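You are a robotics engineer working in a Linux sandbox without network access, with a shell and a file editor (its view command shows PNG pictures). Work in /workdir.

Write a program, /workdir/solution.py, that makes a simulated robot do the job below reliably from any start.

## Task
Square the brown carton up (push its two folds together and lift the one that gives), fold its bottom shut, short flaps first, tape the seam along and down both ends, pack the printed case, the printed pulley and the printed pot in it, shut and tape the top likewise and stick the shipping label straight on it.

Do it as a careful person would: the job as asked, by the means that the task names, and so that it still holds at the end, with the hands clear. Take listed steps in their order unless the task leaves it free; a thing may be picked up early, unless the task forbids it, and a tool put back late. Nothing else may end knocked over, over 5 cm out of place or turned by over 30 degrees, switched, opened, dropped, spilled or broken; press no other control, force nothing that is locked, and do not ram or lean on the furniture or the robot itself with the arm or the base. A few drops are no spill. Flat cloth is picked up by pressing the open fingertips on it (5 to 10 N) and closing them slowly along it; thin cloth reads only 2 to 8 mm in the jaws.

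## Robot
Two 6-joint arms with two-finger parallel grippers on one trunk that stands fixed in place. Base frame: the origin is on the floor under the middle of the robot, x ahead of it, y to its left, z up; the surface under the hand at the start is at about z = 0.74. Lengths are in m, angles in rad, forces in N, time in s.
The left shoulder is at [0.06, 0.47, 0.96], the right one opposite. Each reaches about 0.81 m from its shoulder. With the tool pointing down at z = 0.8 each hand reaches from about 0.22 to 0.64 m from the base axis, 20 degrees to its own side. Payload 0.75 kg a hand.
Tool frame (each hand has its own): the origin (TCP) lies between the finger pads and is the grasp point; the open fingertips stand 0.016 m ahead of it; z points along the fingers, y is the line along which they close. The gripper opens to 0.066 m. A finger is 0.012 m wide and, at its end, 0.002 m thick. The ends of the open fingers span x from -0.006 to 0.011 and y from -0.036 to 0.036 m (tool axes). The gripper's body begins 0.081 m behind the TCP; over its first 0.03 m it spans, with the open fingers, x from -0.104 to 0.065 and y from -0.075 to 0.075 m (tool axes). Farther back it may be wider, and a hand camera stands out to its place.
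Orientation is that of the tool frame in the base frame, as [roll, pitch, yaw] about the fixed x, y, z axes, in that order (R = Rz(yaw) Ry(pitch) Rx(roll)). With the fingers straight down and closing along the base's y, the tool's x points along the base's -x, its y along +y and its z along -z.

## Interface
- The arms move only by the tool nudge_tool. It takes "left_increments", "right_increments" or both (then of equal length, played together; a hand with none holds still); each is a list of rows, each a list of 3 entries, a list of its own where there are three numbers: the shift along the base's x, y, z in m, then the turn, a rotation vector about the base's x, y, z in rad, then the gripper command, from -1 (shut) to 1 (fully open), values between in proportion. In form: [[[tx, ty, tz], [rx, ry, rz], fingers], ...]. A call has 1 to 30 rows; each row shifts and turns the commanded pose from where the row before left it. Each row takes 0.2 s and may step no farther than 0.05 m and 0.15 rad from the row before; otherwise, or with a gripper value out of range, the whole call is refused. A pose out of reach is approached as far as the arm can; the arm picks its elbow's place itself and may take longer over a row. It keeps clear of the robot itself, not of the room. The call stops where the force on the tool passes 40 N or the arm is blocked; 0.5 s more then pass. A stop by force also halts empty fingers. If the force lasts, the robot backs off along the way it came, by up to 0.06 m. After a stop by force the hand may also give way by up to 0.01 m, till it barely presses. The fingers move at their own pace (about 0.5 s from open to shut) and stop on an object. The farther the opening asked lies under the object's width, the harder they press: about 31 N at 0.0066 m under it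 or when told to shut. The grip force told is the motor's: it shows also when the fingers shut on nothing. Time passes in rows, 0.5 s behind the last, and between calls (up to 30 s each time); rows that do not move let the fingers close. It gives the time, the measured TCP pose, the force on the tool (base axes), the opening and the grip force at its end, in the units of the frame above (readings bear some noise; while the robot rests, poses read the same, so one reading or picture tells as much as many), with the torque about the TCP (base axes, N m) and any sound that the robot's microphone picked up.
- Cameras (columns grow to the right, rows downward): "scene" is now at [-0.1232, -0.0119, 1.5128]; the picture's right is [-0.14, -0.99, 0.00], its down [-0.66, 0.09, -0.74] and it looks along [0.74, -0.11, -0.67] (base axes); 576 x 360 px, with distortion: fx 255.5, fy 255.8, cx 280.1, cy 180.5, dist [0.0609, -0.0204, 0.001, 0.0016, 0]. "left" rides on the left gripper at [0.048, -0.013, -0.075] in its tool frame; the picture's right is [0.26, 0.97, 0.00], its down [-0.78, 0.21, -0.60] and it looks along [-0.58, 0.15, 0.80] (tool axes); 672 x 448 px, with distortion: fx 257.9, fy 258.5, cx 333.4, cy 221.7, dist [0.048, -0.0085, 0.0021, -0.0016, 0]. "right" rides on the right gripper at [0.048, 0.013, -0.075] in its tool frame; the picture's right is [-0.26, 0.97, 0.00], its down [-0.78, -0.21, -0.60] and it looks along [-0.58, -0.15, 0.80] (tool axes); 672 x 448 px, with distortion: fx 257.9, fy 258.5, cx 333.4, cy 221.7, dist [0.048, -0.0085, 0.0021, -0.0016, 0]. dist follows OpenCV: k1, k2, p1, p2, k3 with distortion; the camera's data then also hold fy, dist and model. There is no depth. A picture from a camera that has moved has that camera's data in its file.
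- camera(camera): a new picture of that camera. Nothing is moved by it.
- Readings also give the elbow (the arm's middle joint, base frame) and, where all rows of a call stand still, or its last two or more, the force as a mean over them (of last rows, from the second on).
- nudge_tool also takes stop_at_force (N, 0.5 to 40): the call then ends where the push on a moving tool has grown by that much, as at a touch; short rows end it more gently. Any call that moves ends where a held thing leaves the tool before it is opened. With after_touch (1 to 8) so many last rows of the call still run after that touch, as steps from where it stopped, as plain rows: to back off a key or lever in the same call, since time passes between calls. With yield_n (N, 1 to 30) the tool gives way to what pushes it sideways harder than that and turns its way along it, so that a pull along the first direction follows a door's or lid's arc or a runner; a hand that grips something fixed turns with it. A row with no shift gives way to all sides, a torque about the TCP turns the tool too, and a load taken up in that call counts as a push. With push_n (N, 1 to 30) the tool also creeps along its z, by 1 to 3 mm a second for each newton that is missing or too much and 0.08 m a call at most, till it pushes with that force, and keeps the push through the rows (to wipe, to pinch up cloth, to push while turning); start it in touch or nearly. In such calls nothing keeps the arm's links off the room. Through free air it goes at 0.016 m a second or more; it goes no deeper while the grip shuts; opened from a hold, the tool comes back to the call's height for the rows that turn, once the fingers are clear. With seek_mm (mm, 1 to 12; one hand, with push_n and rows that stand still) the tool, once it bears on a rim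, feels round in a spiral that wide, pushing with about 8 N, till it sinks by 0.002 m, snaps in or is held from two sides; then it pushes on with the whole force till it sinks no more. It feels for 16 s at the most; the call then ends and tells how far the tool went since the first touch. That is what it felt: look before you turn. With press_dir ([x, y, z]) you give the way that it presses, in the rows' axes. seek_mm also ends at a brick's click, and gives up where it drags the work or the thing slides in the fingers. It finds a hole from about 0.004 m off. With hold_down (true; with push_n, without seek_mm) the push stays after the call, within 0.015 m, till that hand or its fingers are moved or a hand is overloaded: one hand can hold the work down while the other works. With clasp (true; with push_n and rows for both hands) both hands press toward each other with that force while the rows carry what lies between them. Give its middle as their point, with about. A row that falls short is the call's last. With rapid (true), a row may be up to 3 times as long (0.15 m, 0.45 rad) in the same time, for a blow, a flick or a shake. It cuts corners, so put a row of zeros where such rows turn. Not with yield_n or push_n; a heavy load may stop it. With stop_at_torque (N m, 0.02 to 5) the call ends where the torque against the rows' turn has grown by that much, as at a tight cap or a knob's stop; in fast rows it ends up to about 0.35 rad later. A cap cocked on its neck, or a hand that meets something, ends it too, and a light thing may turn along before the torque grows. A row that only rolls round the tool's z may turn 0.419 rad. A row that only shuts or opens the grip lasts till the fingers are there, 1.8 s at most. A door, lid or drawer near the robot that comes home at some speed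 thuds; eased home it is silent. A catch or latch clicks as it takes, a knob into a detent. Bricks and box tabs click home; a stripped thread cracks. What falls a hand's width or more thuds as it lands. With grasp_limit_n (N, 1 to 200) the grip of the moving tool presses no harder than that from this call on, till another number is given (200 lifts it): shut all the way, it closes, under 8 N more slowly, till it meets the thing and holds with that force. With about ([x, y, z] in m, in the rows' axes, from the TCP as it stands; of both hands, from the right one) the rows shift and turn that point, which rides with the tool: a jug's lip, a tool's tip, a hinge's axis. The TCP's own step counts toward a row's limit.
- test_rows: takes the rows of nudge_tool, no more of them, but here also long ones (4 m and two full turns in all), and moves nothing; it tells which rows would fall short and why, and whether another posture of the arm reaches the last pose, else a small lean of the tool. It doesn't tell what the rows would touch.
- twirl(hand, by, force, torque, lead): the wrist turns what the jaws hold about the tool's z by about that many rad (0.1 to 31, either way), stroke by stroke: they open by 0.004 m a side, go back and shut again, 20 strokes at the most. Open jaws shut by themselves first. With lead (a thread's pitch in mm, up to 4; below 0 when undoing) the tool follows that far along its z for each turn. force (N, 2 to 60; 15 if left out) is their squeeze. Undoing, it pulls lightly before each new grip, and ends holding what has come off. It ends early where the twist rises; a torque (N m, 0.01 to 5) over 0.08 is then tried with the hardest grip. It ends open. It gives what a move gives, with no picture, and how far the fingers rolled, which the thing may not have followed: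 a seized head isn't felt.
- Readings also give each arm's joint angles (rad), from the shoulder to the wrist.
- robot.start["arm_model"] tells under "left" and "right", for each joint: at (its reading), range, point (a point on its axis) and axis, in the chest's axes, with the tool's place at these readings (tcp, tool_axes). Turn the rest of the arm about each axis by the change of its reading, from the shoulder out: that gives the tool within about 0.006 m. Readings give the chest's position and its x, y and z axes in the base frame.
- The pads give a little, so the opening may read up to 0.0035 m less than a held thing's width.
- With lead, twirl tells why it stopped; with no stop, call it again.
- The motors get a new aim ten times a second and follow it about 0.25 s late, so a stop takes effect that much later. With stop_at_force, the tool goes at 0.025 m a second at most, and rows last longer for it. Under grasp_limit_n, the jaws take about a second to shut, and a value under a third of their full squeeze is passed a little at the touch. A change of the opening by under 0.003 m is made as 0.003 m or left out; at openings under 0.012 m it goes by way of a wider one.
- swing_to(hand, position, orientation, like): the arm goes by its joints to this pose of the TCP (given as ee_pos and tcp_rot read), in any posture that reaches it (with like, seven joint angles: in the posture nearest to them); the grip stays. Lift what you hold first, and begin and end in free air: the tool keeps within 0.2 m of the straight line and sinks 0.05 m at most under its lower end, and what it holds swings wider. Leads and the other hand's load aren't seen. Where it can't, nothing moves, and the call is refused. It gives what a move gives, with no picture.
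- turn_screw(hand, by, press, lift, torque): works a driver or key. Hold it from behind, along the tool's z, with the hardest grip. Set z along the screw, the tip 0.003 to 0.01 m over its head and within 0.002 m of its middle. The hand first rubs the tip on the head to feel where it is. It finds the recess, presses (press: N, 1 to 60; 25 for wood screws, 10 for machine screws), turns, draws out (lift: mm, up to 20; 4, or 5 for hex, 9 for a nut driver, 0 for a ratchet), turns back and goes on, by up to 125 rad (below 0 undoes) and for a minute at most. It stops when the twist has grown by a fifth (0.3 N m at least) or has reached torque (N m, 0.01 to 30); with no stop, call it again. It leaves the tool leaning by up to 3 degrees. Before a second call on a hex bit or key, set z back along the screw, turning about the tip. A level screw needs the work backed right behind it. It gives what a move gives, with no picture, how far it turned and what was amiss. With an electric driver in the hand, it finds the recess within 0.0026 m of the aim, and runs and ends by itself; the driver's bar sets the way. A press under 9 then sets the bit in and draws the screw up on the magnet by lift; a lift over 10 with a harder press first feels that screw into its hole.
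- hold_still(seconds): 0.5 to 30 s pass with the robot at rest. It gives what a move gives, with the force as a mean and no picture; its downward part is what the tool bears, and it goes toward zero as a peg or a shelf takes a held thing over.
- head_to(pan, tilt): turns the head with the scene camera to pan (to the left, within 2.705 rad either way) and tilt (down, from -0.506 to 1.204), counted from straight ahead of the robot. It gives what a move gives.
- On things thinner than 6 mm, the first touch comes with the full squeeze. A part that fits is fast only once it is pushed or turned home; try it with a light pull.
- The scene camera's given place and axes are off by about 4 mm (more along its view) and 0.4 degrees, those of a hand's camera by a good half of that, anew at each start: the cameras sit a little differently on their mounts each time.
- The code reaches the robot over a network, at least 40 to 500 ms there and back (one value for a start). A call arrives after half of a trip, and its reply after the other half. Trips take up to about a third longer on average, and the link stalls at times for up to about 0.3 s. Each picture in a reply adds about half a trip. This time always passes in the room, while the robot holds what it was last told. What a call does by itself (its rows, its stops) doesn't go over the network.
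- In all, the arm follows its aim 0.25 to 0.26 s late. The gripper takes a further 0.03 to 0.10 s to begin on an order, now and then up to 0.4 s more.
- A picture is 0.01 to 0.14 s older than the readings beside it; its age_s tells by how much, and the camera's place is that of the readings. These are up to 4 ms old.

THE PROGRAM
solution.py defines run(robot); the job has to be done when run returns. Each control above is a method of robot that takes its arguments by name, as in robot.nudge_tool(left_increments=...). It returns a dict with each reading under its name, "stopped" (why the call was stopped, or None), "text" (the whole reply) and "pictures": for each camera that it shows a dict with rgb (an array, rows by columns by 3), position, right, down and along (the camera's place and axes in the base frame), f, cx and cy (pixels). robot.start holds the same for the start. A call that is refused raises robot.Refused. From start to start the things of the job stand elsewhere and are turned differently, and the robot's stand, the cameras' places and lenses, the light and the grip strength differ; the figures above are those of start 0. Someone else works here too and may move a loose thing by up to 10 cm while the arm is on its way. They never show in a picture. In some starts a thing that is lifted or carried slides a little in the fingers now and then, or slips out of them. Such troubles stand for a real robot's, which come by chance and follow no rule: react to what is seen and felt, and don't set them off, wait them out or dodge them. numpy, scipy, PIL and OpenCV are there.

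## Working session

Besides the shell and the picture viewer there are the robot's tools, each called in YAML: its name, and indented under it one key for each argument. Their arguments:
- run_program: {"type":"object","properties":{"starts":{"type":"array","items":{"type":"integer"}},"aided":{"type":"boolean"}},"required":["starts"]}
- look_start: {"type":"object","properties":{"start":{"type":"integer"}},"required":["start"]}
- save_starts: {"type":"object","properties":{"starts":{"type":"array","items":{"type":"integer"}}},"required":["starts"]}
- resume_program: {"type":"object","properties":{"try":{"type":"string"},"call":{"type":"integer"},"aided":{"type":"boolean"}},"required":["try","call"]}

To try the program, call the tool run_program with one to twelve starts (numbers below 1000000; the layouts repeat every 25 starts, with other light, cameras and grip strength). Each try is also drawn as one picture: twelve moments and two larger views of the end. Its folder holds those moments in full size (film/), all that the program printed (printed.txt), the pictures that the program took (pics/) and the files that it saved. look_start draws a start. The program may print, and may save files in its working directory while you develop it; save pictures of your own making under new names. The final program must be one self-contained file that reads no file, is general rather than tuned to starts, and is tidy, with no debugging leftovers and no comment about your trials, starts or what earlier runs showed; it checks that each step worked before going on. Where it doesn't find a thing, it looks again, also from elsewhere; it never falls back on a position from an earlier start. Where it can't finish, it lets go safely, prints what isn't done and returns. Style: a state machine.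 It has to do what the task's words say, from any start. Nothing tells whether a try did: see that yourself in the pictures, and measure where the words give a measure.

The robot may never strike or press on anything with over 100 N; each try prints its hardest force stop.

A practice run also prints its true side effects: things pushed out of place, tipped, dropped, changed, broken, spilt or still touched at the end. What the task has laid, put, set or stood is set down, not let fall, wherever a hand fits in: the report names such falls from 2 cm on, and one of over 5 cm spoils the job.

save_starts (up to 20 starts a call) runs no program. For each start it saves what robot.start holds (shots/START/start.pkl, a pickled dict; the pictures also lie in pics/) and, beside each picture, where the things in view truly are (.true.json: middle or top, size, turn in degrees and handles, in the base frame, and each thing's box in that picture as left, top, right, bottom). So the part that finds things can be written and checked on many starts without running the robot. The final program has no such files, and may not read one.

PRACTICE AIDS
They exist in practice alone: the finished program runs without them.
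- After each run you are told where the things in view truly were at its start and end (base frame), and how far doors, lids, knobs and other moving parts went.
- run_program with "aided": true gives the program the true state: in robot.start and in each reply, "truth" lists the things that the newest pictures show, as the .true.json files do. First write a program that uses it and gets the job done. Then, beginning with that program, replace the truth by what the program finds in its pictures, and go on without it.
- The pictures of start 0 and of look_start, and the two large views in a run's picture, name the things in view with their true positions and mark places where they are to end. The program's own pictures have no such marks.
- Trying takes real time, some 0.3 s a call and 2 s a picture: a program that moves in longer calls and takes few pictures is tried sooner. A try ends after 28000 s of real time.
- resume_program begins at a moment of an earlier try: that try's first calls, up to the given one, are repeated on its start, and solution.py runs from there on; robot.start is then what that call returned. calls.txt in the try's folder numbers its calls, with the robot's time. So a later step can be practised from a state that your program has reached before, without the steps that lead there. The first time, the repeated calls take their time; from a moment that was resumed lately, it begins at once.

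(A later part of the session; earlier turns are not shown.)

View /tmp/a.png

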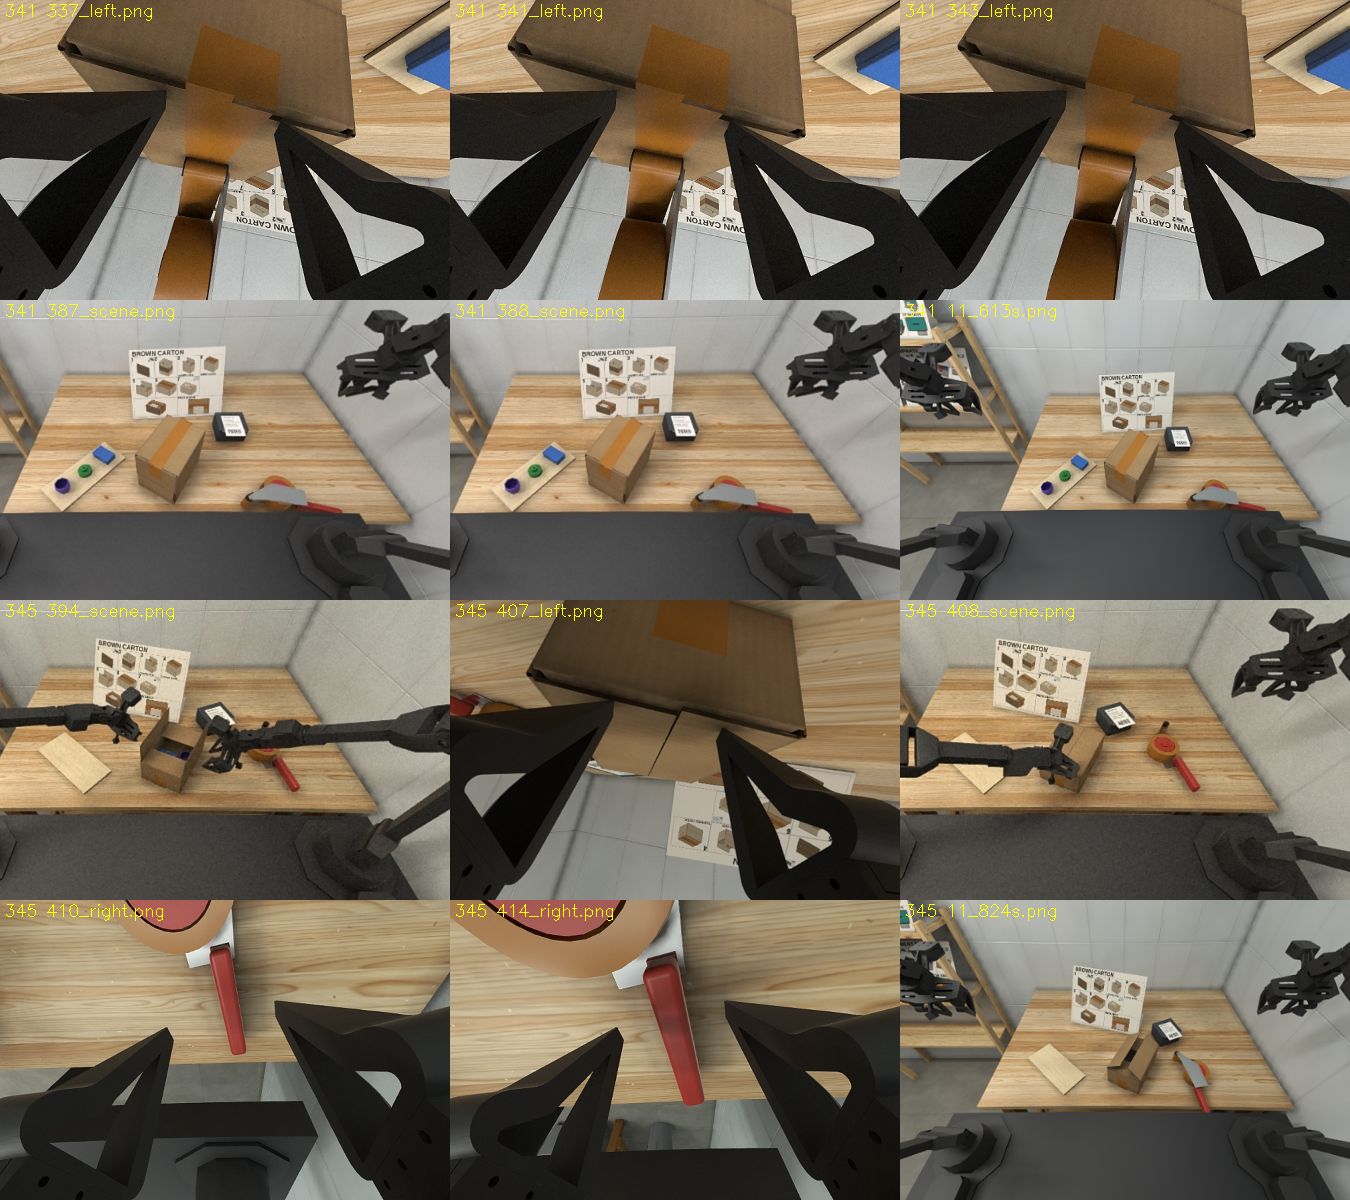

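```bash
cd /workdir; ls src; wc -l src/*; grep -n "def " src/h_job.py | head -150
```

```text
a_base.py
b_arm.py
c_view.py
d_carton.py
e_things.py
f_room.py
g_paths.py
h_job.py
    91 src/a_base.py
   339 src/b_arm.py
   135 src/c_view.py
   185 src/d_carton.py
   200 src/e_things.py
    52 src/f_room.py
   387 src/g_paths.py
  1022 src/h_job.py
  2411 total
14:    def __init__(self, robot):
35:    def survey(self):
68:    def note_things(self, scene):
89:    def see_part(self, view, name):
100:    def reach(self, moves, shifts=np.zeros((1, 3)), most=1.0):
108:    def choose_place(self, plan, near, yaws, options=(None,), check=lambda carton: 1):
136:    def drag_way(self, goal):
151:    def plan_opening(self):
156:    def plan_closing(self, near, check):
159:    def plan_packing(self, near, check=lambda carton: 1):
166:    def pick_way(self, name, room):
181:    def plan_labelling(self):
183:        def ease(way, room):
187:        def worth(way):
197:    def see_carton(self, *guesses, shears=(0,)):
211:    def check_carton(self):
218:    def drag(self, goal):
232:    def place_flat(self):
240:    def is_at(self, goal, within=1e-6):
243:    def open_up(self):
249:        def poses(hand, *stages):
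252:        def height(hand, stage):
312:    def stand_up(self):
336:    def place_open(self):
366:    def fold_short(self):
395:    def shift_pot(self):
411:    def fold_long(self):
442:    def take_gun(self):
473:    def roll(self, along, height, lean, ahead=0.0, down=0.0, step=0.008):
490:    def tape_wall(self, start, heights, lean):
507:    def tape_lid(self, stop):
524:    def sight_roller(self, place, reach=0.0):
533:    def aim_gun(self):
550:    def tape_first_half(self):
565:    def tape_second_half(self):
590:    def put_gun(self):
608:    def right_gun(self):
636:    def check_tape(self):
662:    def span(self):
667:    def turn_over(self):
676:    def right_carton(self):
685:    def turn_carton(self, start, goal):
711:    def seek_part(self):
714:    def pick_part(self):
750:    def draw_part(self):
765:    def put_part(self):
784:    def check_part(self):
806:    def easiest(self, hand, poses, enough=1.0):
809:    def place_shut(self):
818:    def take_label(self):
853:    def lay_label(self):
885:    def smooth_label(self):
895:    def dab_label(self):
915:    def check_label(self):
923:    def back_off(self, hand):
936:    def recover(self):
962:    def take_stock(self):
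987:    def let_go(self, hand):
995:    def give_up(self):
1007:    def note(self, *what):
1011:def run(robot):
```

```bash
cd /workdir; cat src/b_arm.py | sed -n 1,420p
```

```text
# ---------------------------------------------------------------- arms

class Arm:
    """Kinematics of one arm, and the allowance that its soft, sticky joints need.

    Joint angles are counted about +z, +y, +y, +z, +y, +z of the upright arm.
    """
    JOINTS = [0, 1, 3, 4, 5, 6]
    FRICTION = vec(0.0033, 0.017, 0.008, 0.0038, 0.0055, 0.004)     # rad that a joint trails
    SAG = vec(0, 0.045, 0.015, 0.05, 0.02, 0)                       # rad for each metre of lever
    GIVE = vec(0.008, 0.004, 0.0045, 0.024, 0.014, 0.06)            # rad for each N m

    def __init__(self, name, model, chest):
        self.name = name
        mirror = np.sign(model["axis"][0][2])
        self.signs = vec(mirror, 1, 1, mirror, 1, mirror)
        self.limits = np.sort(np.array(model["range"])[self.JOINTS] * self.signs[:, None])
        points = np.array(model["point"])[self.JOINTS] + chest
        self.shoulder = points[1]
        upper = points[2] - points[1]
        self.upper = norm(upper)
        self.crook = np.arctan2(norm(upper[:2]), upper[2]) - model["at"][1]
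        self.fore = norm(points[4] - points[2])
        self.hand = norm(np.array(model["tcp"]) + chest - points[4])
        self.goal = self.q = self.sent = None       # wanted joints, reached joints, commanded pose
        self.way = np.zeros(6)                      # last direction of each joint
        self.trim = np.zeros(6)
        self.offset = np.zeros(6)                   # true joints less read joints
        self.mount = np.zeros(6)                    # shift and turn of the hand's camera
        self.load = 0.0, TIP                        # weight carried, and its place in the tool's axes
        self.push, self.point = np.zeros(3), TIP    # force to bring to bear, and where
        self.grip = 1.0
        self.astray = False                         # whether a stop has left the commanded pose in doubt

    def chain(self, q):
        """Tool pose, and the 6 x 6 Jacobian about the TCP."""
        base = about_z(q[0])
        elbow = self.shoulder + base @ about_y(q[1] + self.crook)[:, 2] * self.upper
        fore = base @ about_y(q[1] + q[2])
        wrist = elbow + fore[:, 2] * self.fore
        rolled = fore @ about_z(q[3])
        R = rolled @ about_y(q[4]) @ about_z(q[5])
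        p = wrist + R[:, 2] * self.hand
        lines = np.array([Z, base[:, 1], base[:, 1], fore[:, 2], rolled[:, 1], R[:, 2]])
        points = np.array([self.shoulder, self.shoulder, elbow, wrist, wrist, wrist])
        return (p, R), np.vstack([np.cross(lines, p - points).T, lines.T])

    def pose(self, q=None):
        return self.chain(self.goal if q is None else q)[0]

    def solve(self, pose, bend):
        """Joints for a pose, or an array of them, with the wrist bent to this side; or as near as they get."""
        p, R = pose
        x, y, z = np.moveaxis(p - R[..., 2] * self.hand - self.shoulder, -1, 0)
        cos = (x * x + y * y + z * z - self.upper ** 2 - self.fore ** 2) / (2 * self.upper * self.fore)
        cos = np.clip(cos, -1, 0.96)
        elbow, pan = np.arccos(cos), np.arctan2(y, x)
        lift = np.arctan2(np.hypot(x, y), z) - np.arctan2(self.fore * np.sin(elbow), self.upper + self.fore * cos)
        c0, s0, c, s = (f(a)[..., None] for a in (pan, lift + elbow) for f in (np.cos, np.sin))
        ahead, aside = c0 * R[..., 0, :] + s0 * R[..., 1, :], c0 * R[..., 1, :] - s0 * R[..., 0, :]
        under, along = c * ahead - s * R[..., 2, :], s * ahead + c * R[..., 2, :]
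        return np.stack([pan, lift - self.crook, elbow + self.crook,
                         np.arctan2(bend * aside[..., 2], bend * under[..., 2]),
                         bend * np.arccos(np.clip(along[..., 2], -1, 1)),
                         np.arctan2(bend * along[..., 1], -bend * along[..., 0])], -1)

    def resting(self, bend=1):
        """Joints that hold the hand high up and out of the head's view."""
        q = self.solve((vec(0.33, 0.45 * np.sign(self.shoulder[1]), 1.16), tilted(X, 25)), 1)
        return q if bend > 0 else q + (0, 0.3, 0.6, 0, -1.85, 0)

    def follow(self, poses):
        """Joints along a dense path that begins where the arm is, and their margin."""
        poses = tuple(map(np.array, zip(*poses)))
        path = np.unwrap(np.vstack([self.goal, self.solve(poses, np.sign(self.goal[4]))]), axis=0)[1:]
        return path, self.margin(path, poses)

    def margin(self, path, poses):
        """Least distance of joints from their limits and from a straight wrist (rad), and from full stretch (dm)."""
        p, R = poses
        spare = self.upper + self.fore - 0.007 - norm(p - R[..., 2] * self.hand - self.shoulder, axis=-1)
        return np.minimum(np.minimum(path - self.limits[:, 0], self.limits[:, 1] - path).min(-1),
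                          np.minimum(10 * spare, np.abs(path[..., 4]) - 0.1)).min(0)

    def margins(self, poses, shifts=np.zeros((1, 3))):
        """The margins along a path for the two bends of the wrist, for each shift of the path."""
        p, R = map(np.array, zip(*densify(poses, 0.05, 0.2)))
        poses = p[:, None] + shifts, R[:, None]
        return np.array([self.margin(np.unwrap(self.solve(poses, bend), axis=0), poses) for bend in (1, -1)])

    def lose_track(self):
        """The robot has put the commanded pose about where the arm is."""
        self.sent, self.way, self.astray = self.pose(self.q - self.offset), np.zeros(6), True

    def camera(self, view, offset, mount):
        """Where the hand's camera was for a picture, given the errors of the joints and its mount."""
        (p0, R0), (p, R) = self.pose(view.joints), self.pose(view.joints + offset)
        return (p + R @ (R0.T @ (view.given[0] - p0) + mount[:3]),
                R @ spin(mount[3:]) @ R0.T @ view.given[1])

    def command(self, q, last):
        """The pose to command so that the arm, coming from `last`, gets to q."""
        self.way = np.clip(self.way + (q - last) / 0.003, -1, 1)
        (_, R), J = self.chain(q)
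        torque = sum(np.r_[force, np.cross(R @ point, force)] @ J
                     for force, point in ((self.load[0] * Z, self.load[1]), (self.push, self.point)))
        q = q + self.FRICTION * self.way + self.SAG * J[2] + self.GIVE * torque + self.trim
        return self.pose(np.clip(q - self.offset, self.limits[:, 0] + 0.005, self.limits[:, 1] - 0.005))


def densify(poses, step=0.03, angle=0.12):
    dense = [poses[0]]
    for a, b in zip(poses, poses[1:]):
        n = int(max(norm(b[0] - a[0]) / step, norm(rotvec(b[1] @ a[1].T)) / angle)) + 1
        dense += [between(a, b, (i + 1) / n) for i in range(n)]
    return dense


class Body:
    """Moves the two arms and keeps the newest readings."""

    def __init__(self, robot):
        self.robot = robot
        chest = np.array(robot.start["chest position"], float)
        self.arms = {h: Arm(h, robot.start["arm_model"][h], chest) for h in HANDS}
        self.heard = []
        self.gains = {}                             # colour balance of each camera
        self.head = None                            # corrected pose of the head's camera
        self.take(robot.start)
        for arm in self.arms.values():
            arm.goal, arm.sent = arm.q, arm.pose(arm.q)

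    def take(self, reply):
        self.reply = {k: v for k, v in reply.items() if k != "pictures"}
        for h, arm in self.arms.items():
            arm.q = np.array(reply[h + "_joint angles"])[Arm.JOINTS] * arm.signs + arm.offset
        for line in reply["text"].splitlines():
            if line.startswith("heard:"):
                self.heard += [word.strip() for word in line[6:].split(",")]

    def where(self, hand):
        return self.arms[hand].pose(self.arms[hand].q)

    def goal(self, hand):
        return self.arms[hand].pose()

    def lag(self, hand):
        """How far the fingertips stand off the place they were sent to."""
        (p, R), (p0, R0) = self.where(hand), self.goal(hand)
        return p + R @ TIP - p0 - R0 @ TIP

    def width(self, hand):
        return self.reply[hand + "_gripper_width"]

    def force(self, hand):
        return np.array(self.reply[hand + "_ft_force"])

    def play(self, paths, grip=None, push=None, again=2, **options):
        """Runs joint paths, one row each 0.2 s. A shorter path waits at its end.

        Meanwhile the hands' pushes change evenly to those given.
        """
        for h, value in (grip or {}).items():
            self.arms[h].grip = value
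            paths.setdefault(h, [self.arms[h].goal])
        for h in push or {}:
            paths.setdefault(h, [self.arms[h].goal] * 4)
        count = max(len(path) for path in paths.values())
        paths = {h: np.array(path)[np.minimum(np.arange(count), len(path) - 1)] for h, path in paths.items()}
        rows = {h: [] for h in paths}
        for i in range(count):
            steps = {}
            for h, path in paths.items():
                arm = self.arms[h]
                arm.push = arm.push + ((push or {}).get(h, arm.push) - arm.push) / (count - i)
                aim = arm.command(path[i], arm.goal)
                steps[h] = aim[0] - arm.sent[0], rotvec(aim[1] @ arm.sent[1].T)
                arm.goal, arm.sent = path[i], aim
            n = int(max(max(norm(d) / 0.049, norm(a) / 0.148) for d, a in steps.values())) + 1
            for h, (d, a) in steps.items():
                rows[h] += [[(d / n).tolist(), (a / n).tolist(), float(self.arms[h].grip)]] * n
        short = set()
        for i in range(0, len(rows[h]), 30):
            self.take(self.robot.nudge_tool(**{h + "_increments": r[i:i + 30] for h, r in rows.items()}, **options))
            if self.reply["stopped"]:
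                return self.resume(paths, again)
            short |= {h for h in paths if h + " hand out of reach" in self.reply["text"]}
        for h in short:
            self.arms[h].lose_track()
            if norm(self.lag(h)) > 0.04:
                raise Failed("the %s arm falls short of its path" % h)

    def resume(self, paths, again):
        """After a stop. In a stretched or loaded arm mere friction can read as a large force; it goes on slowly."""
        arms, why = self.arms, self.reply["stopped"]
        done = sum(norm(path - arms[h].q, axis=1) for h, path in paths.items()).argmin()
        rest = {h: [arm.q, *(paths[h][done:] if h in paths else [arm.goal])] for h, arm in arms.items()}
        push = {h: arm.push for h, arm in arms.items()}
        doubtful = any(h + " hand" in why and (arm.q[2] < 1.25 or arm.push.any() or arm.load[0])
                       for h, arm in arms.items())
        for arm in arms.values():
            arm.lose_track()
            arm.goal, arm.push = arm.q, np.zeros(3)
        if not (again and doubtful and "force" in why and "other arm" not in why):
            raise Failed("an arm was stopped: " + why)
        self.play({h: np.vstack([np.linspace(a, b, 4)[1:] for a, b in zip(path, path[1:])])
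                   for h, path in rest.items()}, push=push, again=again - 1)

    def move(self, left=None, right=None, step=0.03, angle=0.11, grip=None, push=None):
        """Straight lines through poses; the hands reach their nth poses together."""
        ways = {h: [w] if isinstance(w, tuple) else list(w)
                for h, w in zip(HANDS, (left, right)) if w is not None}
        last = {h: self.goal(h) for h in ways}
        dense = {h: [] for h in ways}
        for k in range(max(map(len, ways.values()), default=0)):
            aim = {h: w[min(k, len(w) - 1)] for h, w in ways.items()}
            n = int(max(max(norm(aim[h][0] - last[h][0]) / step,
                            norm(rotvec(aim[h][1] @ last[h][1].T)) / angle) for h in ways)) + 1
            for h in ways:
                dense[h] += [between(last[h], aim[h], (i + 1) / n) for i in range(n)]
            last = aim
        paths = {}
        for h in ways:
            paths[h], margin = self.arms[h].follow(dense[h])
            if margin < -0.2:
                raise Failed("the %s arm cannot follow its path" % h)
        self.play(paths, grip, push)

    def grip(self, squeeze=200, **values):
        self.play({}, values, grasp_limit_n=squeeze)

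    def press(self, **forces):
        self.play({}, push=forces)

    def settle(self, *hands, tolerance=0.002):
        """In free air: learns what the arms still lack, and makes it up."""
        for attempt in range(3):
            off = [h for h in hands if norm(self.lag(h)) > tolerance]
            if not off:
                return
            for h in off:
                arm = self.arms[h]
                error = arm.goal - arm.q
                wrong = np.abs(error) > 0.002
                # a joint that merely ran on at the end of a quick move tells nothing
                arm.trim = np.clip(arm.trim + 0.8 * error * wrong * ((error * arm.way > 0) | (attempt > 0)),
                                   -0.08, 0.08)
                arm.way = np.where(wrong, np.sign(error), arm.way)
            self.play({h: [self.arms[h].goal] for h in off})

    def touch(self, *hands, way=-Z, step=0.0025, most=0.025):
        """Steps on until the hands bear on something."""
        free = {h: self.lag(h) @ way for h in hands}
        for _ in range(int(most / step)):
            before = {h: self.lag(h) @ way for h in free}
            self.move(**{h: shifted(self.goal(h), step * way) for h in free})
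            now = {h: self.lag(h) @ way for h in free}
            free = {h: max(free[h], now[h]) for h in free
                    if (before[h] - now[h] < 0.6 * step or min(free[h], 0) - now[h] < 0.003)
                    and -self.force(h) @ way < 17}
            if not free:
                return
        raise Failed("nothing was felt where something should be")

    def swing(self, hand, q):
        """By the robot's own planner: the only way to bend the wrist to its other side, or to set the command."""
        arm = self.arms[hand]
        p, R = arm.pose(q - arm.offset)
        way = np.sign(q - arm.q)
        self.take(self.robot.swing_to(
            hand=hand, position=p.tolist(), orientation=Rotation.from_matrix(R).as_euler("xyz").tolist(),
            like=np.insert(q * arm.signs, 2, 0).tolist()))
        arm.goal, arm.sent, arm.way, arm.astray = q, (p, R), way, False
        if np.abs(arm.q - q).max() > 0.3:
            raise Failed("the %s arm did not reach its posture" % hand)

    def posture(self, hand, poses):
        """The joints at the first pose from which the whole path can be followed best."""
        arm = self.arms[hand]
        margin, bend = max(zip(arm.margins(poses)[:, 0], (1, -1)),
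                           key=lambda m: min(m[0], 0.2) + 0.1 * (m[1] * arm.goal[4] > 0 and m[0] > 0))
        if margin < -0.15:
            raise Failed("the %s arm cannot reach there" % hand)
        return arm.solve(poses[0], bend)

    def route(self, hand, q):
        """Joint path to q: the fingertips go straight while the wrist joints turn evenly."""
        arm = self.arms[hand]
        q0, p0, p1 = arm.goal, arm.pose()[0], arm.pose(q)[0]
        n = int(max(np.abs(q - q0)[3:].sum() / 0.2, np.abs(q - q0).max() / 0.11, norm(p1 - p0) / 0.04)) + 2
        path = []
        for f in np.arange(1, n + 1) / n:
            now = q0 + (q - q0) * f
            for _ in range(4):
                (p, _), J = arm.chain(now)
                J = J[:3, :3]
                now[:3] += J.T @ np.linalg.solve(J @ J.T + 1e-3 * np.eye(3), p0 + (p1 - p0) * f - p)
                now[2] = max(now[2], min(q0[2], q[2], 0.7))
            path.append(now)
        return path

    def go(self, grip=None, **targets):
        """Through free air to joint postures, or to the beginning of paths."""
        paths = {}
        for h, target in targets.items():
            q = target if isinstance(target, np.ndarray) else self.posture(
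                h, [target] if isinstance(target, tuple) else target)
            arm = self.arms[h]
            if q[4] * arm.goal[4] < 0:
                self.play({h: self.route(h, arm.resting(arm.goal[4]))})
                self.swing(h, arm.resting(q[4]))
            paths[h] = self.route(h, q)
        self.play(paths, grip)
        for h in targets:
            self.regain(h)

    def regain(self, hand):
        """In free air: sets the commanded pose anew, if a stop has left it in doubt."""
        astray = self.arms[hand].astray
        if astray:
            self.swing(hand, self.arms[hand].goal)
        return astray

    def rest(self, *hands):
        for h in hands or HANDS:
            self.arms[h].trim = np.zeros(6)
        self.go(**{h: self.arms[h].resting() for h in hands or HANDS})

    def picture(self, camera):
        view = View(self.robot.camera(camera=camera)["pictures"][camera], self.gains.get(camera, 1.0))
        if camera in HANDS:
            arm = self.arms[camera]
            view.joints = arm.q - arm.offset
            view.p, view.R = arm.camera(view, arm.offset, arm.mount)
        elif self.head is not None:
            view.p, view.R = self.head
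        return view
```

```bash
cd /workdir; sed -n 1,66p src/h_job.py; echo ......; sed -n 440,472p src/h_job.py; echo ......; sed -n 586,662p src/h_job.py; echo ......; sed -n 920,1022p src/h_job.py
```

```text
# ---------------------------------------------------------------- the job

# Camera place, the point on the table it looks at (y toward the hand's own side), and roll.
SURVEY = (((0.30, 0.38, 1.08), (0.42, 0.36), 0.0), ((0.44, 0.38, 1.05), (0.55, 0.32), -0.3),
          ((0.44, 0.24, 1.08), (0.44, 0.34), 0.8), ((0.48, 0.32, 1.06), (0.50, 0.18), -1.3),
          ((0.47, 0.17, 1.06), (0.62, 0.08), -0.4), ((0.41, 0.12, 1.06), (0.45, -0.12), -1.3),
          ((0.28, 0.14, 1.07), (0.38, 0.10), 0.1), ((0.30, 0.24, 1.10), (0.55, 0.16), -0.1))
GLANCES = ((0, 0.85), (0.1, 0.8), (-0.1, 0.9))      # the head's pan and tilt, for the first survey and for further ones


class Job:
    def __init__(self, robot):
        self.body = Body(robot)
        self.room = Room()
        self.carton = self.last_look = None
        self.surveys = 0
        self.rightings = 0              # how often a fallen tape gun may still be turned over
        self.parts = {}
        self.gun = self.gun_home = self.hold = self.label = None
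        self.slide = self.peeling = None        # the ways chosen to open the carton and to take the label
        self.roll_side = 1              # which end of its roll the right wrist is near when it takes the gun
        self.lack, self.steer = np.zeros(3), 0.0    # what the roller lacks of its aim, and its turn off the track
        self.along = self.laid = 0.0    # how far along the track the roller has gone, and the tape is laid
        self.taped = 0                  # how many of the carton's ends are taped shut
        self.retaped = False            # whether the tape on its upper end had to be laid again
        self.creased = False            # whether the short flaps of its open end are known to stay down
        self.pot_in_way = None          # True once it has blocked a flap, False once it has been shifted for that
        self.labelled = False           # whether the label has been laid on the lid
        self.bound_for = None           # where the carton was last to go
        self.carries = None             # the name of the part in the left hand
        self.unpacked, self.slot_side = list(SLOTS), 1

    def survey(self):
        """Looks over the table with all cameras, and makes them agree on its grain and on the flat carton."""
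        body = self.body
        for h in HANDS:
            body.swing(h, body.arms[h].resting())
        pan, tilt = GLANCES[self.surveys % len(GLANCES)]
        self.surveys += 1
        body.take(body.robot.head_to(pan=pan, tilt=tilt))
        views = []
        for stops in zip(SURVEY, SURVEY[4:] + SURVEY[:4]):
            body.go(**{h: surveying(h, *stop) for h, stop in zip(HANDS, stops)})
            views += [(h, body.picture(h)) for h in HANDS]
        body.rest()
        scene = body.picture("scene")
        for camera in HANDS + ("scene",):
            body.gains[camera] = balance([view for h, view in views + [("scene", scene)] if h == camera])
        calibrate(body.arms, views)
        # From afar a crease can pass for an edge, so the hands' pictures are also searched well beside each guess.
        close, guesses = [view for _, view in views], flat_cartons(scene)
        guesses += [locate([scene], locate(close, rough, 0.075, 8)[0], 0.015, 3) for rough, _ in guesses]
        found = [(rough, strength, *locate(close, rough, 0.021, 3)) for rough, strength in guesses]
        rough, _, carton, strength = max(found, key=lambda f: f[1] + f[3])
        self.note("survey", *[x for f in found for x in f[1::2]], carton.centre - rough.centre)
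        if strength < (0.24 if self.surveys < len(GLANCES) else 0.21):
            raise Failed("the flat carton is not to be seen")
        R = about_z(carton.yaw - rough.yaw)
        body.head = scene.p, scene.R = carton.centre + R @ (scene.p - rough.centre), R @ scene.R
        self.room.front, back = table_limits(scene)
        self.room.put("leaflet", vec(back + 0.1, 0, 0), 0, (0.2, 1.2), 1.0)
        self.carton, self.last_look = carton, scene
        self.note_things(scene)
        return "place_flat"
......
        return "take_gun"

    def take_gun(self):
        body, arm = self.body, self.body.arms["right"]
        self.gun = find_gun(body.picture("scene")) or self.gun
        body.go(grip=dict(right=1), right=gun_path(self.gun))
        self.roll_side = np.sign(arm.goal[5])
        for attempt in range(5):
            found = find_handle(body.picture("right"), self.gun[1])
            self.note("gun", found and found[0] - self.gun[0], found and deg(found[1]), body.robot.T["red tape gun"]["centre"], body.robot.T["red tape gun"]["yaw"], None)
            if not found or norm(found[0] - self.gun[0]) > 0.04:
                raise Failed("the tape gun is not under the hand")
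            if attempt and norm((found[0] - self.gun[0])[:2]) < 0.008:
                break
            self.gun = found
            path = gun_path(self.gun, self.roll_side)
            body.move(right=path[1])
            body.settle("right")
        self.gun_home = self.gun_home or self.gun
        body.move(right=path[2], step=0.012)
        body.grip(right=-1, squeeze=14)
        self.note("gun width", body.width("right"), body.reply["right_grasp_force"], None)
        if not 0.018 < body.width("right") < 0.04:
            raise Failed("the tape gun is not in the fingers")
        self.hold = Hold()
        for pose in path[3:]:
            arm.load = min(Hold.WEIGHT, arm.load[0] + 1.5), self.hold.middle
            body.move(right=pose, step=0.012)
            if pose is path[5]:
                body.grip(right=-1)         # the gun has turned between the pads as far as it should
        body.move(right=swung(path[-1], self.hold.pose(self.carton, *TAPE_WAY[0]), self.roll_side))
        return "aim_gun"

......
                  step=0.015)
        gshow(self, "off")
        return "put_gun"

    def put_gun(self):
        body, arm = self.body, self.body.arms["right"]
        self.back_off("left")
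        path = lowering_path(self.gun_home, self.roll_side, self.hold.pivot)
        body.move(right=swung(path[0], self.hold.pose(self.carton, (-0.12, 0, 0.06), 10), self.roll_side)[::-1])
        gshow(self, "top")
        for pose in path[1:4]:
            body.move(right=pose, step=0.012)
            gshow(self, "low")
            arm.load = max(0, arm.load[0] - 1.5), self.hold.middle
        with contextlib.suppress(Failed):       # the handle may meet the table a little early
            body.move(right=path[4], step=0.008)
        gshow(self, "down")
        body.grip(right=1)
        self.hold = None
        body.move(right=path[5])
        return "check_tape"

    def right_gun(self):
        """Turns over a tape gun that has fallen the wrong way up, and lays it where it was found."""
        body, arm = self.body, self.body.arms["right"]
        self.rightings -= 1
        path = hoisting_path(*find_fallen_gun(body.picture("scene")))
        body.go(grip=dict(right=1), right=path)
        body.move(right=path[1])
        body.settle("right")
        body.move(right=path[2], step=0.01)
        body.grip(right=-1, squeeze=14)
        self.note("gun width", body.width("right"), body.robot.T["red tape gun"], body.where("right")[0], None)
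        if body.width("right") < 0.018:
            raise Failed("the tape gun is not in the fingers")
        arm.load = Hold.WEIGHT, TIP
        body.move(right=path[3:], step=0.015)
        body.grip(right=-1)
        path = righting_path(self.gun_home, body.width("right") > 0.028)
        body.go(right=path)
        gshow2(self)
        arm.load = 0.0, TIP
        body.move(right=path[1:-1], step=0.012)
        gshow2(self)
        body.grip(right=1)
        body.move(right=path[-1])
        body.rest("right")
        gshow2(self)
        return "take_stock"

    def check_tape(self):
        """Looks whether the tape runs all along the seam and down both ends."""
        body, carton = self.body, self.carton
        looks = [looking(carton.lid + about_z(carton.yaw) @ vec(along, across, height), carton.lid + END * carton.u,
                         carton.yaw + roll)
                 for along, across, height, roll in itertools.product(
                     (0.22, 0.2), (-0.17, -0.21), (0.13, 0.16), (1.8, 1.3))]
        body.go(right=self.easiest("right", looks))
        far = body.picture("right")
        body.rest("right")
        carton = self.see_carton(*(carton.folded(90, angle) for angle in (90, 70, 45)))
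        scene = body.picture("scene")
        self.note_things(scene)
        close = locate([far], carton, 0.02, 5)[0]       # as the hand's camera sees it
        down = np.outer(np.arange(0.018, 0.031 if self.retaped else 0.043, 0.006), Z)
        strip = [tape_on(view, points, carton.n) - least for view, points, least in (
            (far, close.lid + END * close.u - down, 0.06),
            (scene, carton.lid + np.outer(np.linspace(0.1, -0.1, 23), carton.u), 0.07),
            (scene, carton.lid - END * carton.u - down, 0.14))]
        self.note("tape", strip[0] / 10, strip[1].min(), strip[1].argmin(), strip[2] / 10)
        self.retaped = np.hstack(strip).min() < 0
        if self.retaped:
            return "fold_long"
        self.taped, self.creased = self.taped + 1, False
        return "turn_over" if carton.up < 0 else "place_shut"

    def span(self):
......
            print("Not done: the label does not lie straight on the lid.")
        return None

    def back_off(self, hand):
        """Lifts an empty hand off whatever it touches, and takes it to its resting place."""
        body, arm = self.body, self.body.arms[hand]
        p, R = body.goal(hand)
        up, inward = max(0.05, self.carton.top + 0.04 - p[2]) * Z, -from_shoulder(hand, p)
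        for path in ([(p + 0.03 * Z, R), (p + up + back * inward, R)] for back in (0, 0.03, 0.08)):
            if arm.follow(densify([(p, R)] + path))[1] > -0.1:
                body.move(**{hand: path[0]}, push={hand: 0 * Z}, step=0.012)
                body.move(**{hand: path[1]})
                break
        arm.push = np.zeros(3)
        body.rest(hand)

    def recover(self):
        """After a step has gone wrong: sees to what the hands still hold, or gets them clear."""
        body = self.body
        if self.hold and body.width("right") > 0.015:
            p, R = body.goal("right")
            roller = p + R @ self.hold.roller
            roller[2] = max(roller[2] + 0.005, self.carton.lid[2] + 0.04)
            lifted = [tip_at(roller, turn(self.carton.n, a) @ R, self.hold.roller) for a in (0, 0.25, 0.5)]
            body.move(right=self.easiest("right", lifted, -0.25), push=dict(right=0 * Z), step=0.012)
            return "put_gun"
        if self.carries == "label":
            self.back_off("right")
            self.back_off("left")
            return "lay_label"
        if self.carries and body.width("left") > 0.6 * GRASPED[self.carries][0]:
            self.back_off("left")
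            return "put_part"
        if self.hold:
            self.rightings = 5
        self.hold = self.carries = None
        body.arms["right"].load = 0.0, TIP
        body.grip(**{h: max(body.arms[h].grip, min(1, body.width(h) / 0.033 - 0.5)) for h in HANDS})
        for h in HANDS:
            self.back_off(h)
        return "take_stock"

    def take_stock(self):
        """Looks at how things stand, and tells the step to go on from."""
        now, scene = self.carton, self.body.picture("scene")
        self.note_things(scene)
        if self.rightings and not find_gun(scene) and find_fallen_gun(scene):
            return "right_gun"
        if not now.up:
            guesses = [now.but(shear=shear) for shear in (2, 12, 25, 45, 65, 85)]
        elif self.taped > (now.up > 0) or isinstance(now, Upended):
            guesses = [now]
        elif self.creased:
            guesses = [now.folded(90, angle) for angle in (0, 25, 50, 75, 90)]
        else:
            guesses = [now.folded(angle, 0) for angle in ((10, 35, 60, 90) if now.upper_flaps[0] else (0,))]
        if self.bound_for:
            guesses += [self.bound_for] + upended(self.bound_for) * bool(self.taped)
        carton = self.see_carton(*guesses, shears=(-6, 0, 6))
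        if isinstance(carton, Upended):
            return "right_carton"
        if not carton.up:
            return "stand_up" if carton.shear > 68 else "place_flat"
        if self.taped > (carton.up > 0):
            return "dab_label" if self.labelled else "place_shut" if carton.up > 0 else "turn_over"
        return {0: "place_open", 90: "check_tape"}.get(carton.upper_flaps[1], "fold_long")

    def let_go(self, hand):
        """Lowers what a hand holds till it bears on something, and opens the fingers."""
        body = self.body
        if (self.hold and hand == "right") or (self.carries in SLOTS and hand == "left"):
                body.touch(hand, step=0.005, most=0.4)
        body.grip(**{hand: 1})

    def give_up(self):
        """Sets down what the hands hold, gets them clear, and tells what is left to do."""
        steps = [self.put_gun] * bool(self.hold) + [
            functools.partial(step, hand) for step in (self.let_go, self.back_off) for hand in HANDS]
        for step in steps:
                step()
        left = (["square the carton up"] * (not (self.carton and self.carton.up))
                + ["shut and tape the bottom"] * (self.taped < 1) + ["pack the " + name for name in self.unpacked]
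                + ["shut and tape the top"] * (self.taped < 2) + ["stick the label on"])
        print("Not done: " + ", ".join(left) + ".")

    def note(self, *what):
        pass


def run(robot):
    """Each state is a method of the job, and gives the name of the next one."""
    job, state, visits = Job(robot), "survey", collections.Counter()
    while state:
        visits[state] += 1
        if visits[state] > 16:
            return job.give_up()
        try:
            state = getattr(job, state)()
        except Exception as trouble:
            print("%s: %s" % (state, trouble))
            state = "recover" if job.carton else "survey"
```

```bash
cd /workdir; grep -n "def hoisting_path" -A22 src/g_paths.py; grep -n "def gun_path" -A22 src/g_paths.py; grep -n "def swung" -A10 src/*.py; grep -n "class Gun" -A75 src/e_things.py; ls runs | tail -14; for r in runs/162_start341 runs/162_start345; do cat $r/printed.txt | head -30; ls $r; done
```

```text
173:def hoisting_path(grasp, yaw):
174-    """Down to the handle of the fallen gun, and up till that hangs from the pads."""
175-    return [(grasp + ahead * heading(yaw) + height * Z, axes(-Z, -heading(yaw)))
176-            for ahead, height in ((0, 0.13), (0, 0.045), (0, 0), (0.02, 0.1), (0.1, 0.28))]
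177-
178-
179-def righting_path(gun, on_edge):
180-    """The hanging gun is laid over its nose onto its other side; if it stood on edge, aslant, so that it topples."""
181-    home, R = gun_path(gun)[2]
182-    way = R[:, 0]
183-    nose = home + 0.22 * way + 0.025 * on_edge * Z
184-    return [(nose + 0.265 * (np.sin(rad(hang)) * Z - np.cos(rad(hang)) * way) + height * Z,
185-             turn(way, rad(45) * on_edge * (hang < 30)) @ turn(np.cross(Z, way), -rad(lean)) @ R)
186-            for hang, height, lean in ((80, 0.01, 35), (70, -0.02, 38), (55, -0.02, 35), (40, -0.02, 28),
187-                                       (22, -0.015, 20), (0, 0.008, 10), (0, 0.13, 10))]
188-
189-
190-def swung(first, last, way):
191-    """From one pose to another by a turn round the vertical, to the left (1) or to the right (-1).
192-
193-    It tilts and rises first, and travels late.
194-    """
195-    angle = way * (way * (bearing(last[1][:, 1]) - bearing(first[1][:, 1])) % (2 * np.pi))
147:def gun_path(gun, roll=0, pivot=Hold.PIVOT):
148-    """From over the lying gun down to its handle, and up again while its nose stays on the table.
149-
150-    The wrist is near one end of its roll; `roll` tells which, if that is settled.
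151-    """
152-    middle, yaw = gun
153-    grasp = middle + about_z(yaw) @ Hold.GRASP
154-    askew = wrap(yaw - bearing(from_shoulder("right", grasp)))
155-    roll = np.copysign(1, roll or askew)
156-    way = heading(yaw - askew + roll * max(roll * askew, rad(11)))
157-    R = axes(-Z, way)
158-    path = [(grasp + height * Z, R) for height in (0.13, 0.045, 0)]
159-    for angle in (pivot / 3, pivot * 2 / 3, *np.linspace(pivot, 70, 4)):
160-        a = rad(angle)
161-        path.append((grasp + (0.21 * np.sin(a) - 0.019) * Z,
162-                     turn(np.cross(Z, way), rad(max(0, angle - pivot))) @ R))
163-    return path + [shifted(path[-1], 0.04 * Z)]
164-
165-
166-def lowering_path(gun, roll, pivot):
167-    """The gun comes down nearly level, so that it would not tumble if it slipped. Then the open hand leaves."""
168-    grasp, R = gun_path(gun, roll)[2]
169-    return [(grasp + height * Z, turn(np.cross(Z, R[:, 0]), -rad(lean)) @ R) for height, lean in (
src/g_paths.py:190:def swung(first, last, way):
src/g_paths.py-191-    """From one pose to another by a turn round the vertical, to the left (1) or to the right (-1).
src/g_paths.py-192-
src/g_paths.py-193-    It tilts and rises first, and travels late.
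src/g_paths.py-194-    """
src/g_paths.py-195-    angle = way * (way * (bearing(last[1][:, 1]) - bearing(first[1][:, 1])) % (2 * np.pi))
src/g_paths.py-196-    return [(first[0] + (last[0] - first[0]) * (f * f, f * f, min(1, 1.5 * f)),
src/g_paths.py-197-             about_z(angle * f) @ between(first, (last[0], about_z(-angle) @ last[1]), f ** 0.5)[1])
src/g_paths.py-198-            for f in np.linspace(0, 1, 16)]
src/g_paths.py-199-
src/g_paths.py-200-
160_start322
161_start322
162_start325
162_start330
162_start336
162_start338
162_start339
162_start341
162_start342
162_start344
162_start345
162_start346
162_start347
162_start349
put_gun: an arm was stopped: stopped in row 10 (right hand): the held thing left the tool; the commanded pose is now the measured one
right_gun: the right arm falls short of its path
recover: the right arm falls short of its path
recover: the right arm falls short of its path
recover: the right arm falls short of its path
recover: the right arm falls short of its path
recover: the right arm falls short of its path
recover: the right arm falls short of its path
recover: the right arm falls short of its path
recover: the right arm falls short of its path
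recover: the right arm falls short of its path
recover: the right arm falls short of its path
recover: the right arm falls short of its path
recover: the right arm falls short of its path
recover: the right arm falls short of its path
recover: the right arm falls short of its path
recover: the right arm falls short of its path
Not done: shut and tape the bottom, pack the case, pack the pulley, pack the pot, shut and tape the top, stick the label on.
calls.txt
film
film.png
pics
printed.txt
solution.py
pick_part: the pot is not under the hand
take_gun: an arm was stopped: stopped in row 4 (right hand): the held thing left the tool; the commanded pose is now the measured one
put_gun: the right arm cannot follow its path
put_gun: the right arm cannot follow its path
put_gun: the right arm cannot follow its path
put_gun: the right arm cannot follow its path
put_gun: the right arm cannot follow its path
put_gun: the right arm cannot follow its path
put_gun: the right arm cannot follow its path
put_gun: the right arm cannot follow its path
put_gun: the right arm cannot follow its path
put_gun: the right arm cannot follow its path
put_gun: the right arm cannot follow its path
put_gun: the right arm cannot follow its path
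put_gun: the right arm cannot follow its path
put_gun: the right arm cannot follow its path
put_gun: the right arm cannot follow its path
Not done: shut and tape the top, stick the label on.
calls.txt
film
film.png
pics
printed.txt
solution.py
```

```bash
cd /workdir; tail -75 runs/162_start341/calls.txt | cut -c1-230 | head -45; echo; echo =====; tail -48 runs/162_start345/calls.txt | cut -c1-230 | head -34; ls runs/162_start341/pics | tail -4;  ls runs/162_start345/pics | tail -4; grep -n "def find_fallen_gun" -A32 src/e_things.py; grep -n "class Hold" -A32 src/g_paths.py
```

```text
302 500.5 s nudge_tool
303 501.9 s nudge_tool
304 503.1 s nudge_tool
305 503.4 s camera
306 504.7 s nudge_tool
307 505.0 s camera
308 506.5 s nudge_tool
309 510.7 s nudge_tool
310 512.1 s nudge_tool
311 513.2 s nudge_tool
312 514.6 s nudge_tool
313 516.8 s nudge_tool
314 519.2 s nudge_tool
315 521.2 s nudge_tool
316 522.4 s nudge_tool
317 523.3 s nudge_tool
318 524.3 s nudge_tool
319 525.3 s nudge_tool
320 527.3 s nudge_tool
321 528.3 s nudge_tool
322 529.3 s nudge_tool
323 530.2 s nudge_tool
324 531.2 s nudge_tool
325 532.2 s nudge_tool
326 533.2 s nudge_tool
327 534.2 s nudge_tool
328 535.2 s nudge_tool
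329 536.4 s nudge_tool
330 537.5 s nudge_tool
331 538.7 s nudge_tool
332 539.9 s nudge_tool
333 541.5 s nudge_tool
334 545.0 s nudge_tool
335 546.4 s nudge_tool
336 547.3 s nudge_tool
337 551.5 s nudge_tool
338 558.5 s nudge_tool
339 561.7 s nudge_tool
340 562.7 s nudge_tool
341 564.1 s nudge_tool
342 565.1 s nudge_tool
343 566.6 s nudge_tool
344 567.7 s swing_to
345 569.0 s nudge_tool
346 570.0 s nudge_tool

=====
445 766.4 s nudge_tool
446 768.0 s nudge_tool
447 769.3 s nudge_tool
448 770.3 s nudge_tool
449 771.9 s nudge_tool
450 772.9 s nudge_tool
451 773.9 s nudge_tool
452 774.9 s nudge_tool
453 775.9 s nudge_tool
454 776.9 s nudge_tool
455 777.8 s nudge_tool
456 778.8 s nudge_tool
457 779.8 s nudge_tool
458 780.8 s nudge_tool
459 781.8 s nudge_tool
460 782.8 s nudge_tool
461 783.8 s nudge_tool
462 784.8 s nudge_tool
463 785.9 s nudge_tool
464 786.8 s nudge_tool
465 787.8 s nudge_tool
466 788.8 s nudge_tool
467 789.8 s nudge_tool
468 790.8 s nudge_tool
469 791.8 s nudge_tool
470 792.8 s nudge_tool
471 793.8 s nudge_tool
472 794.7 s nudge_tool
473 795.7 s nudge_tool
474 796.7 s nudge_tool
475 797.7 s nudge_tool
476 798.6 s nudge_tool
477 799.6 s nudge_tool
478 800.6 s nudge_tool
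387_scene.json
387_scene.png
388_scene.json
388_scene.png
410_right.json
410_right.png
414_right.json
414_right.png
79:def find_fallen_gun(view):
80-    """A place on the handle of a gun that lies any way up, and the bearing of its nose; or None."""
81-    for points in patches(view, coloured(view, "gun"), TABLE + 0.03, 0.0012, 0.005):
82-        spread, lines = np.linalg.eigh(np.cov(points.T))
83-        for way in (lines[:, -1], -lines[:, -1]) if np.sqrt(spread[-1]) > 0.022 else ():
84-            neck = points.mean(0) + np.percentile((points - points.mean(0)) @ way, 98) * way
85-            roll = grid(neck + 0.07 * way + 0.02 * Z, way, np.cross(Z, way), (0.1, 0.15), 0.004)
86-            if amber(view.sample(roll)).mean() > 0.06:
87-                return neck - 0.07 * way - 0.005 * Z, bearing(way)
88-    return None
89-
90-
91-def whiteness(rgb):
92-    """1 for white paper, 0 for card, wood and whatever is dark."""
93-    rgb = rgb.astype(np.float32) + 1
94-    return np.clip((rgb[..., 2] / rgb[..., 0] - 0.72) / 0.12, 0, 1) * np.clip((rgb[..., 0] - 100) / 40, 0, 1)
95-
96-
97-def best_oblong(view, image, near, reach, yaws, step, fit, slant=np.eye(3)):
98-    """Where on a level or slanted plane an image best shows the label: place, bearing and score.
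99-
100-    fit(mean, outside, x, y) gives the scores; mean(cells) is the image's mean over these cells,
101-    which lie so far outside the label's outline, at x along it and y across it.
102-    """
103-    points = grid(near, *slant.T[:2], np.broadcast_to(2 * np.array(reach) + 0.18, 2), step)
104-    plane = view.sample(points, image.astype(np.float32))
105-    cells = grid(np.zeros(3), X, Y, ((2 * int(0.09 / step) + 0.5) * step,) * 2, step) + step / 4
106-    found = []
107-    for yaw in yaws:
108-        x, y, _ = np.moveaxis(cells @ about_z(yaw), 2, 0)
109-        scores = fit(lambda part: cv2.filter2D(plane, -1, part / part.sum(), borderType=cv2.BORDER_CONSTANT),
110-                     np.maximum(np.abs(x) - LABEL_SIZE[0] / 2, np.abs(y) - LABEL_SIZE[1] / 2), x, y)
111-        found.append((points.reshape(-1, 3)[scores.argmax()], yaw, float(scores.max())))
124:class Hold:
125-    """How the tape gun sits in the right hand: its nose sinks as it is lifted."""
126-    GRASP = vec(-0.061, -0.016, -0.003)
127-    PIVOT = 52                                      # degrees; the more, the longer the handle lies between the pads
128-    WEIGHT, GIVE = 4.5, 0.13                        # N, and rad for each N m about the roll's axis
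129-
130-    def __init__(self, pivot=PIVOT, roller=None):
131-        self.pivot = pivot
132-        self.R = about_y(-rad(pivot)) * (1, -1, -1)
133-        self.middle = self.R @ (0.025 * X - self.GRASP)
134-        self.roller = self.R @ (ROLLER - self.GRASP) if roller is None else roller
135-
136-    def pose(self, carton, place, lean, steer=0.0, force=np.zeros(3)):
137-        """The roller at a place on the carton's track, the handle leaning ahead.
138-
139-        The pads give, so the hand turns farther than the gun when the roller presses.
140-        """
141-        G = about_z(-steer) @ axes(-carton.n, -Z * np.cos(rad(lean)) + carton.u * np.sin(rad(lean)))
142-        p, R = tip_at(carton.lid + carton.track @ place, G @ self.R.T, self.roller)
143-        torque = np.cross(R @ self.roller, force) + np.cross(R @ self.middle, self.WEIGHT * Z)
144-        return p, turn(carton.n, self.GIVE * torque @ carton.n) @ R
145-
146-
147-def gun_path(gun, roll=0, pivot=Hold.PIVOT):
148-    """From over the lying gun down to its handle, and up again while its nose stays on the table.
149-
150-    The wrist is near one end of its roll; `roll` tells which, if that is settled.
151-    """
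152-    middle, yaw = gun
153-    grasp = middle + about_z(yaw) @ Hold.GRASP
154-    askew = wrap(yaw - bearing(from_shoulder("right", grasp)))
155-    roll = np.copysign(1, roll or askew)
156-    way = heading(yaw - askew + roll * max(roll * askew, rad(11)))
```

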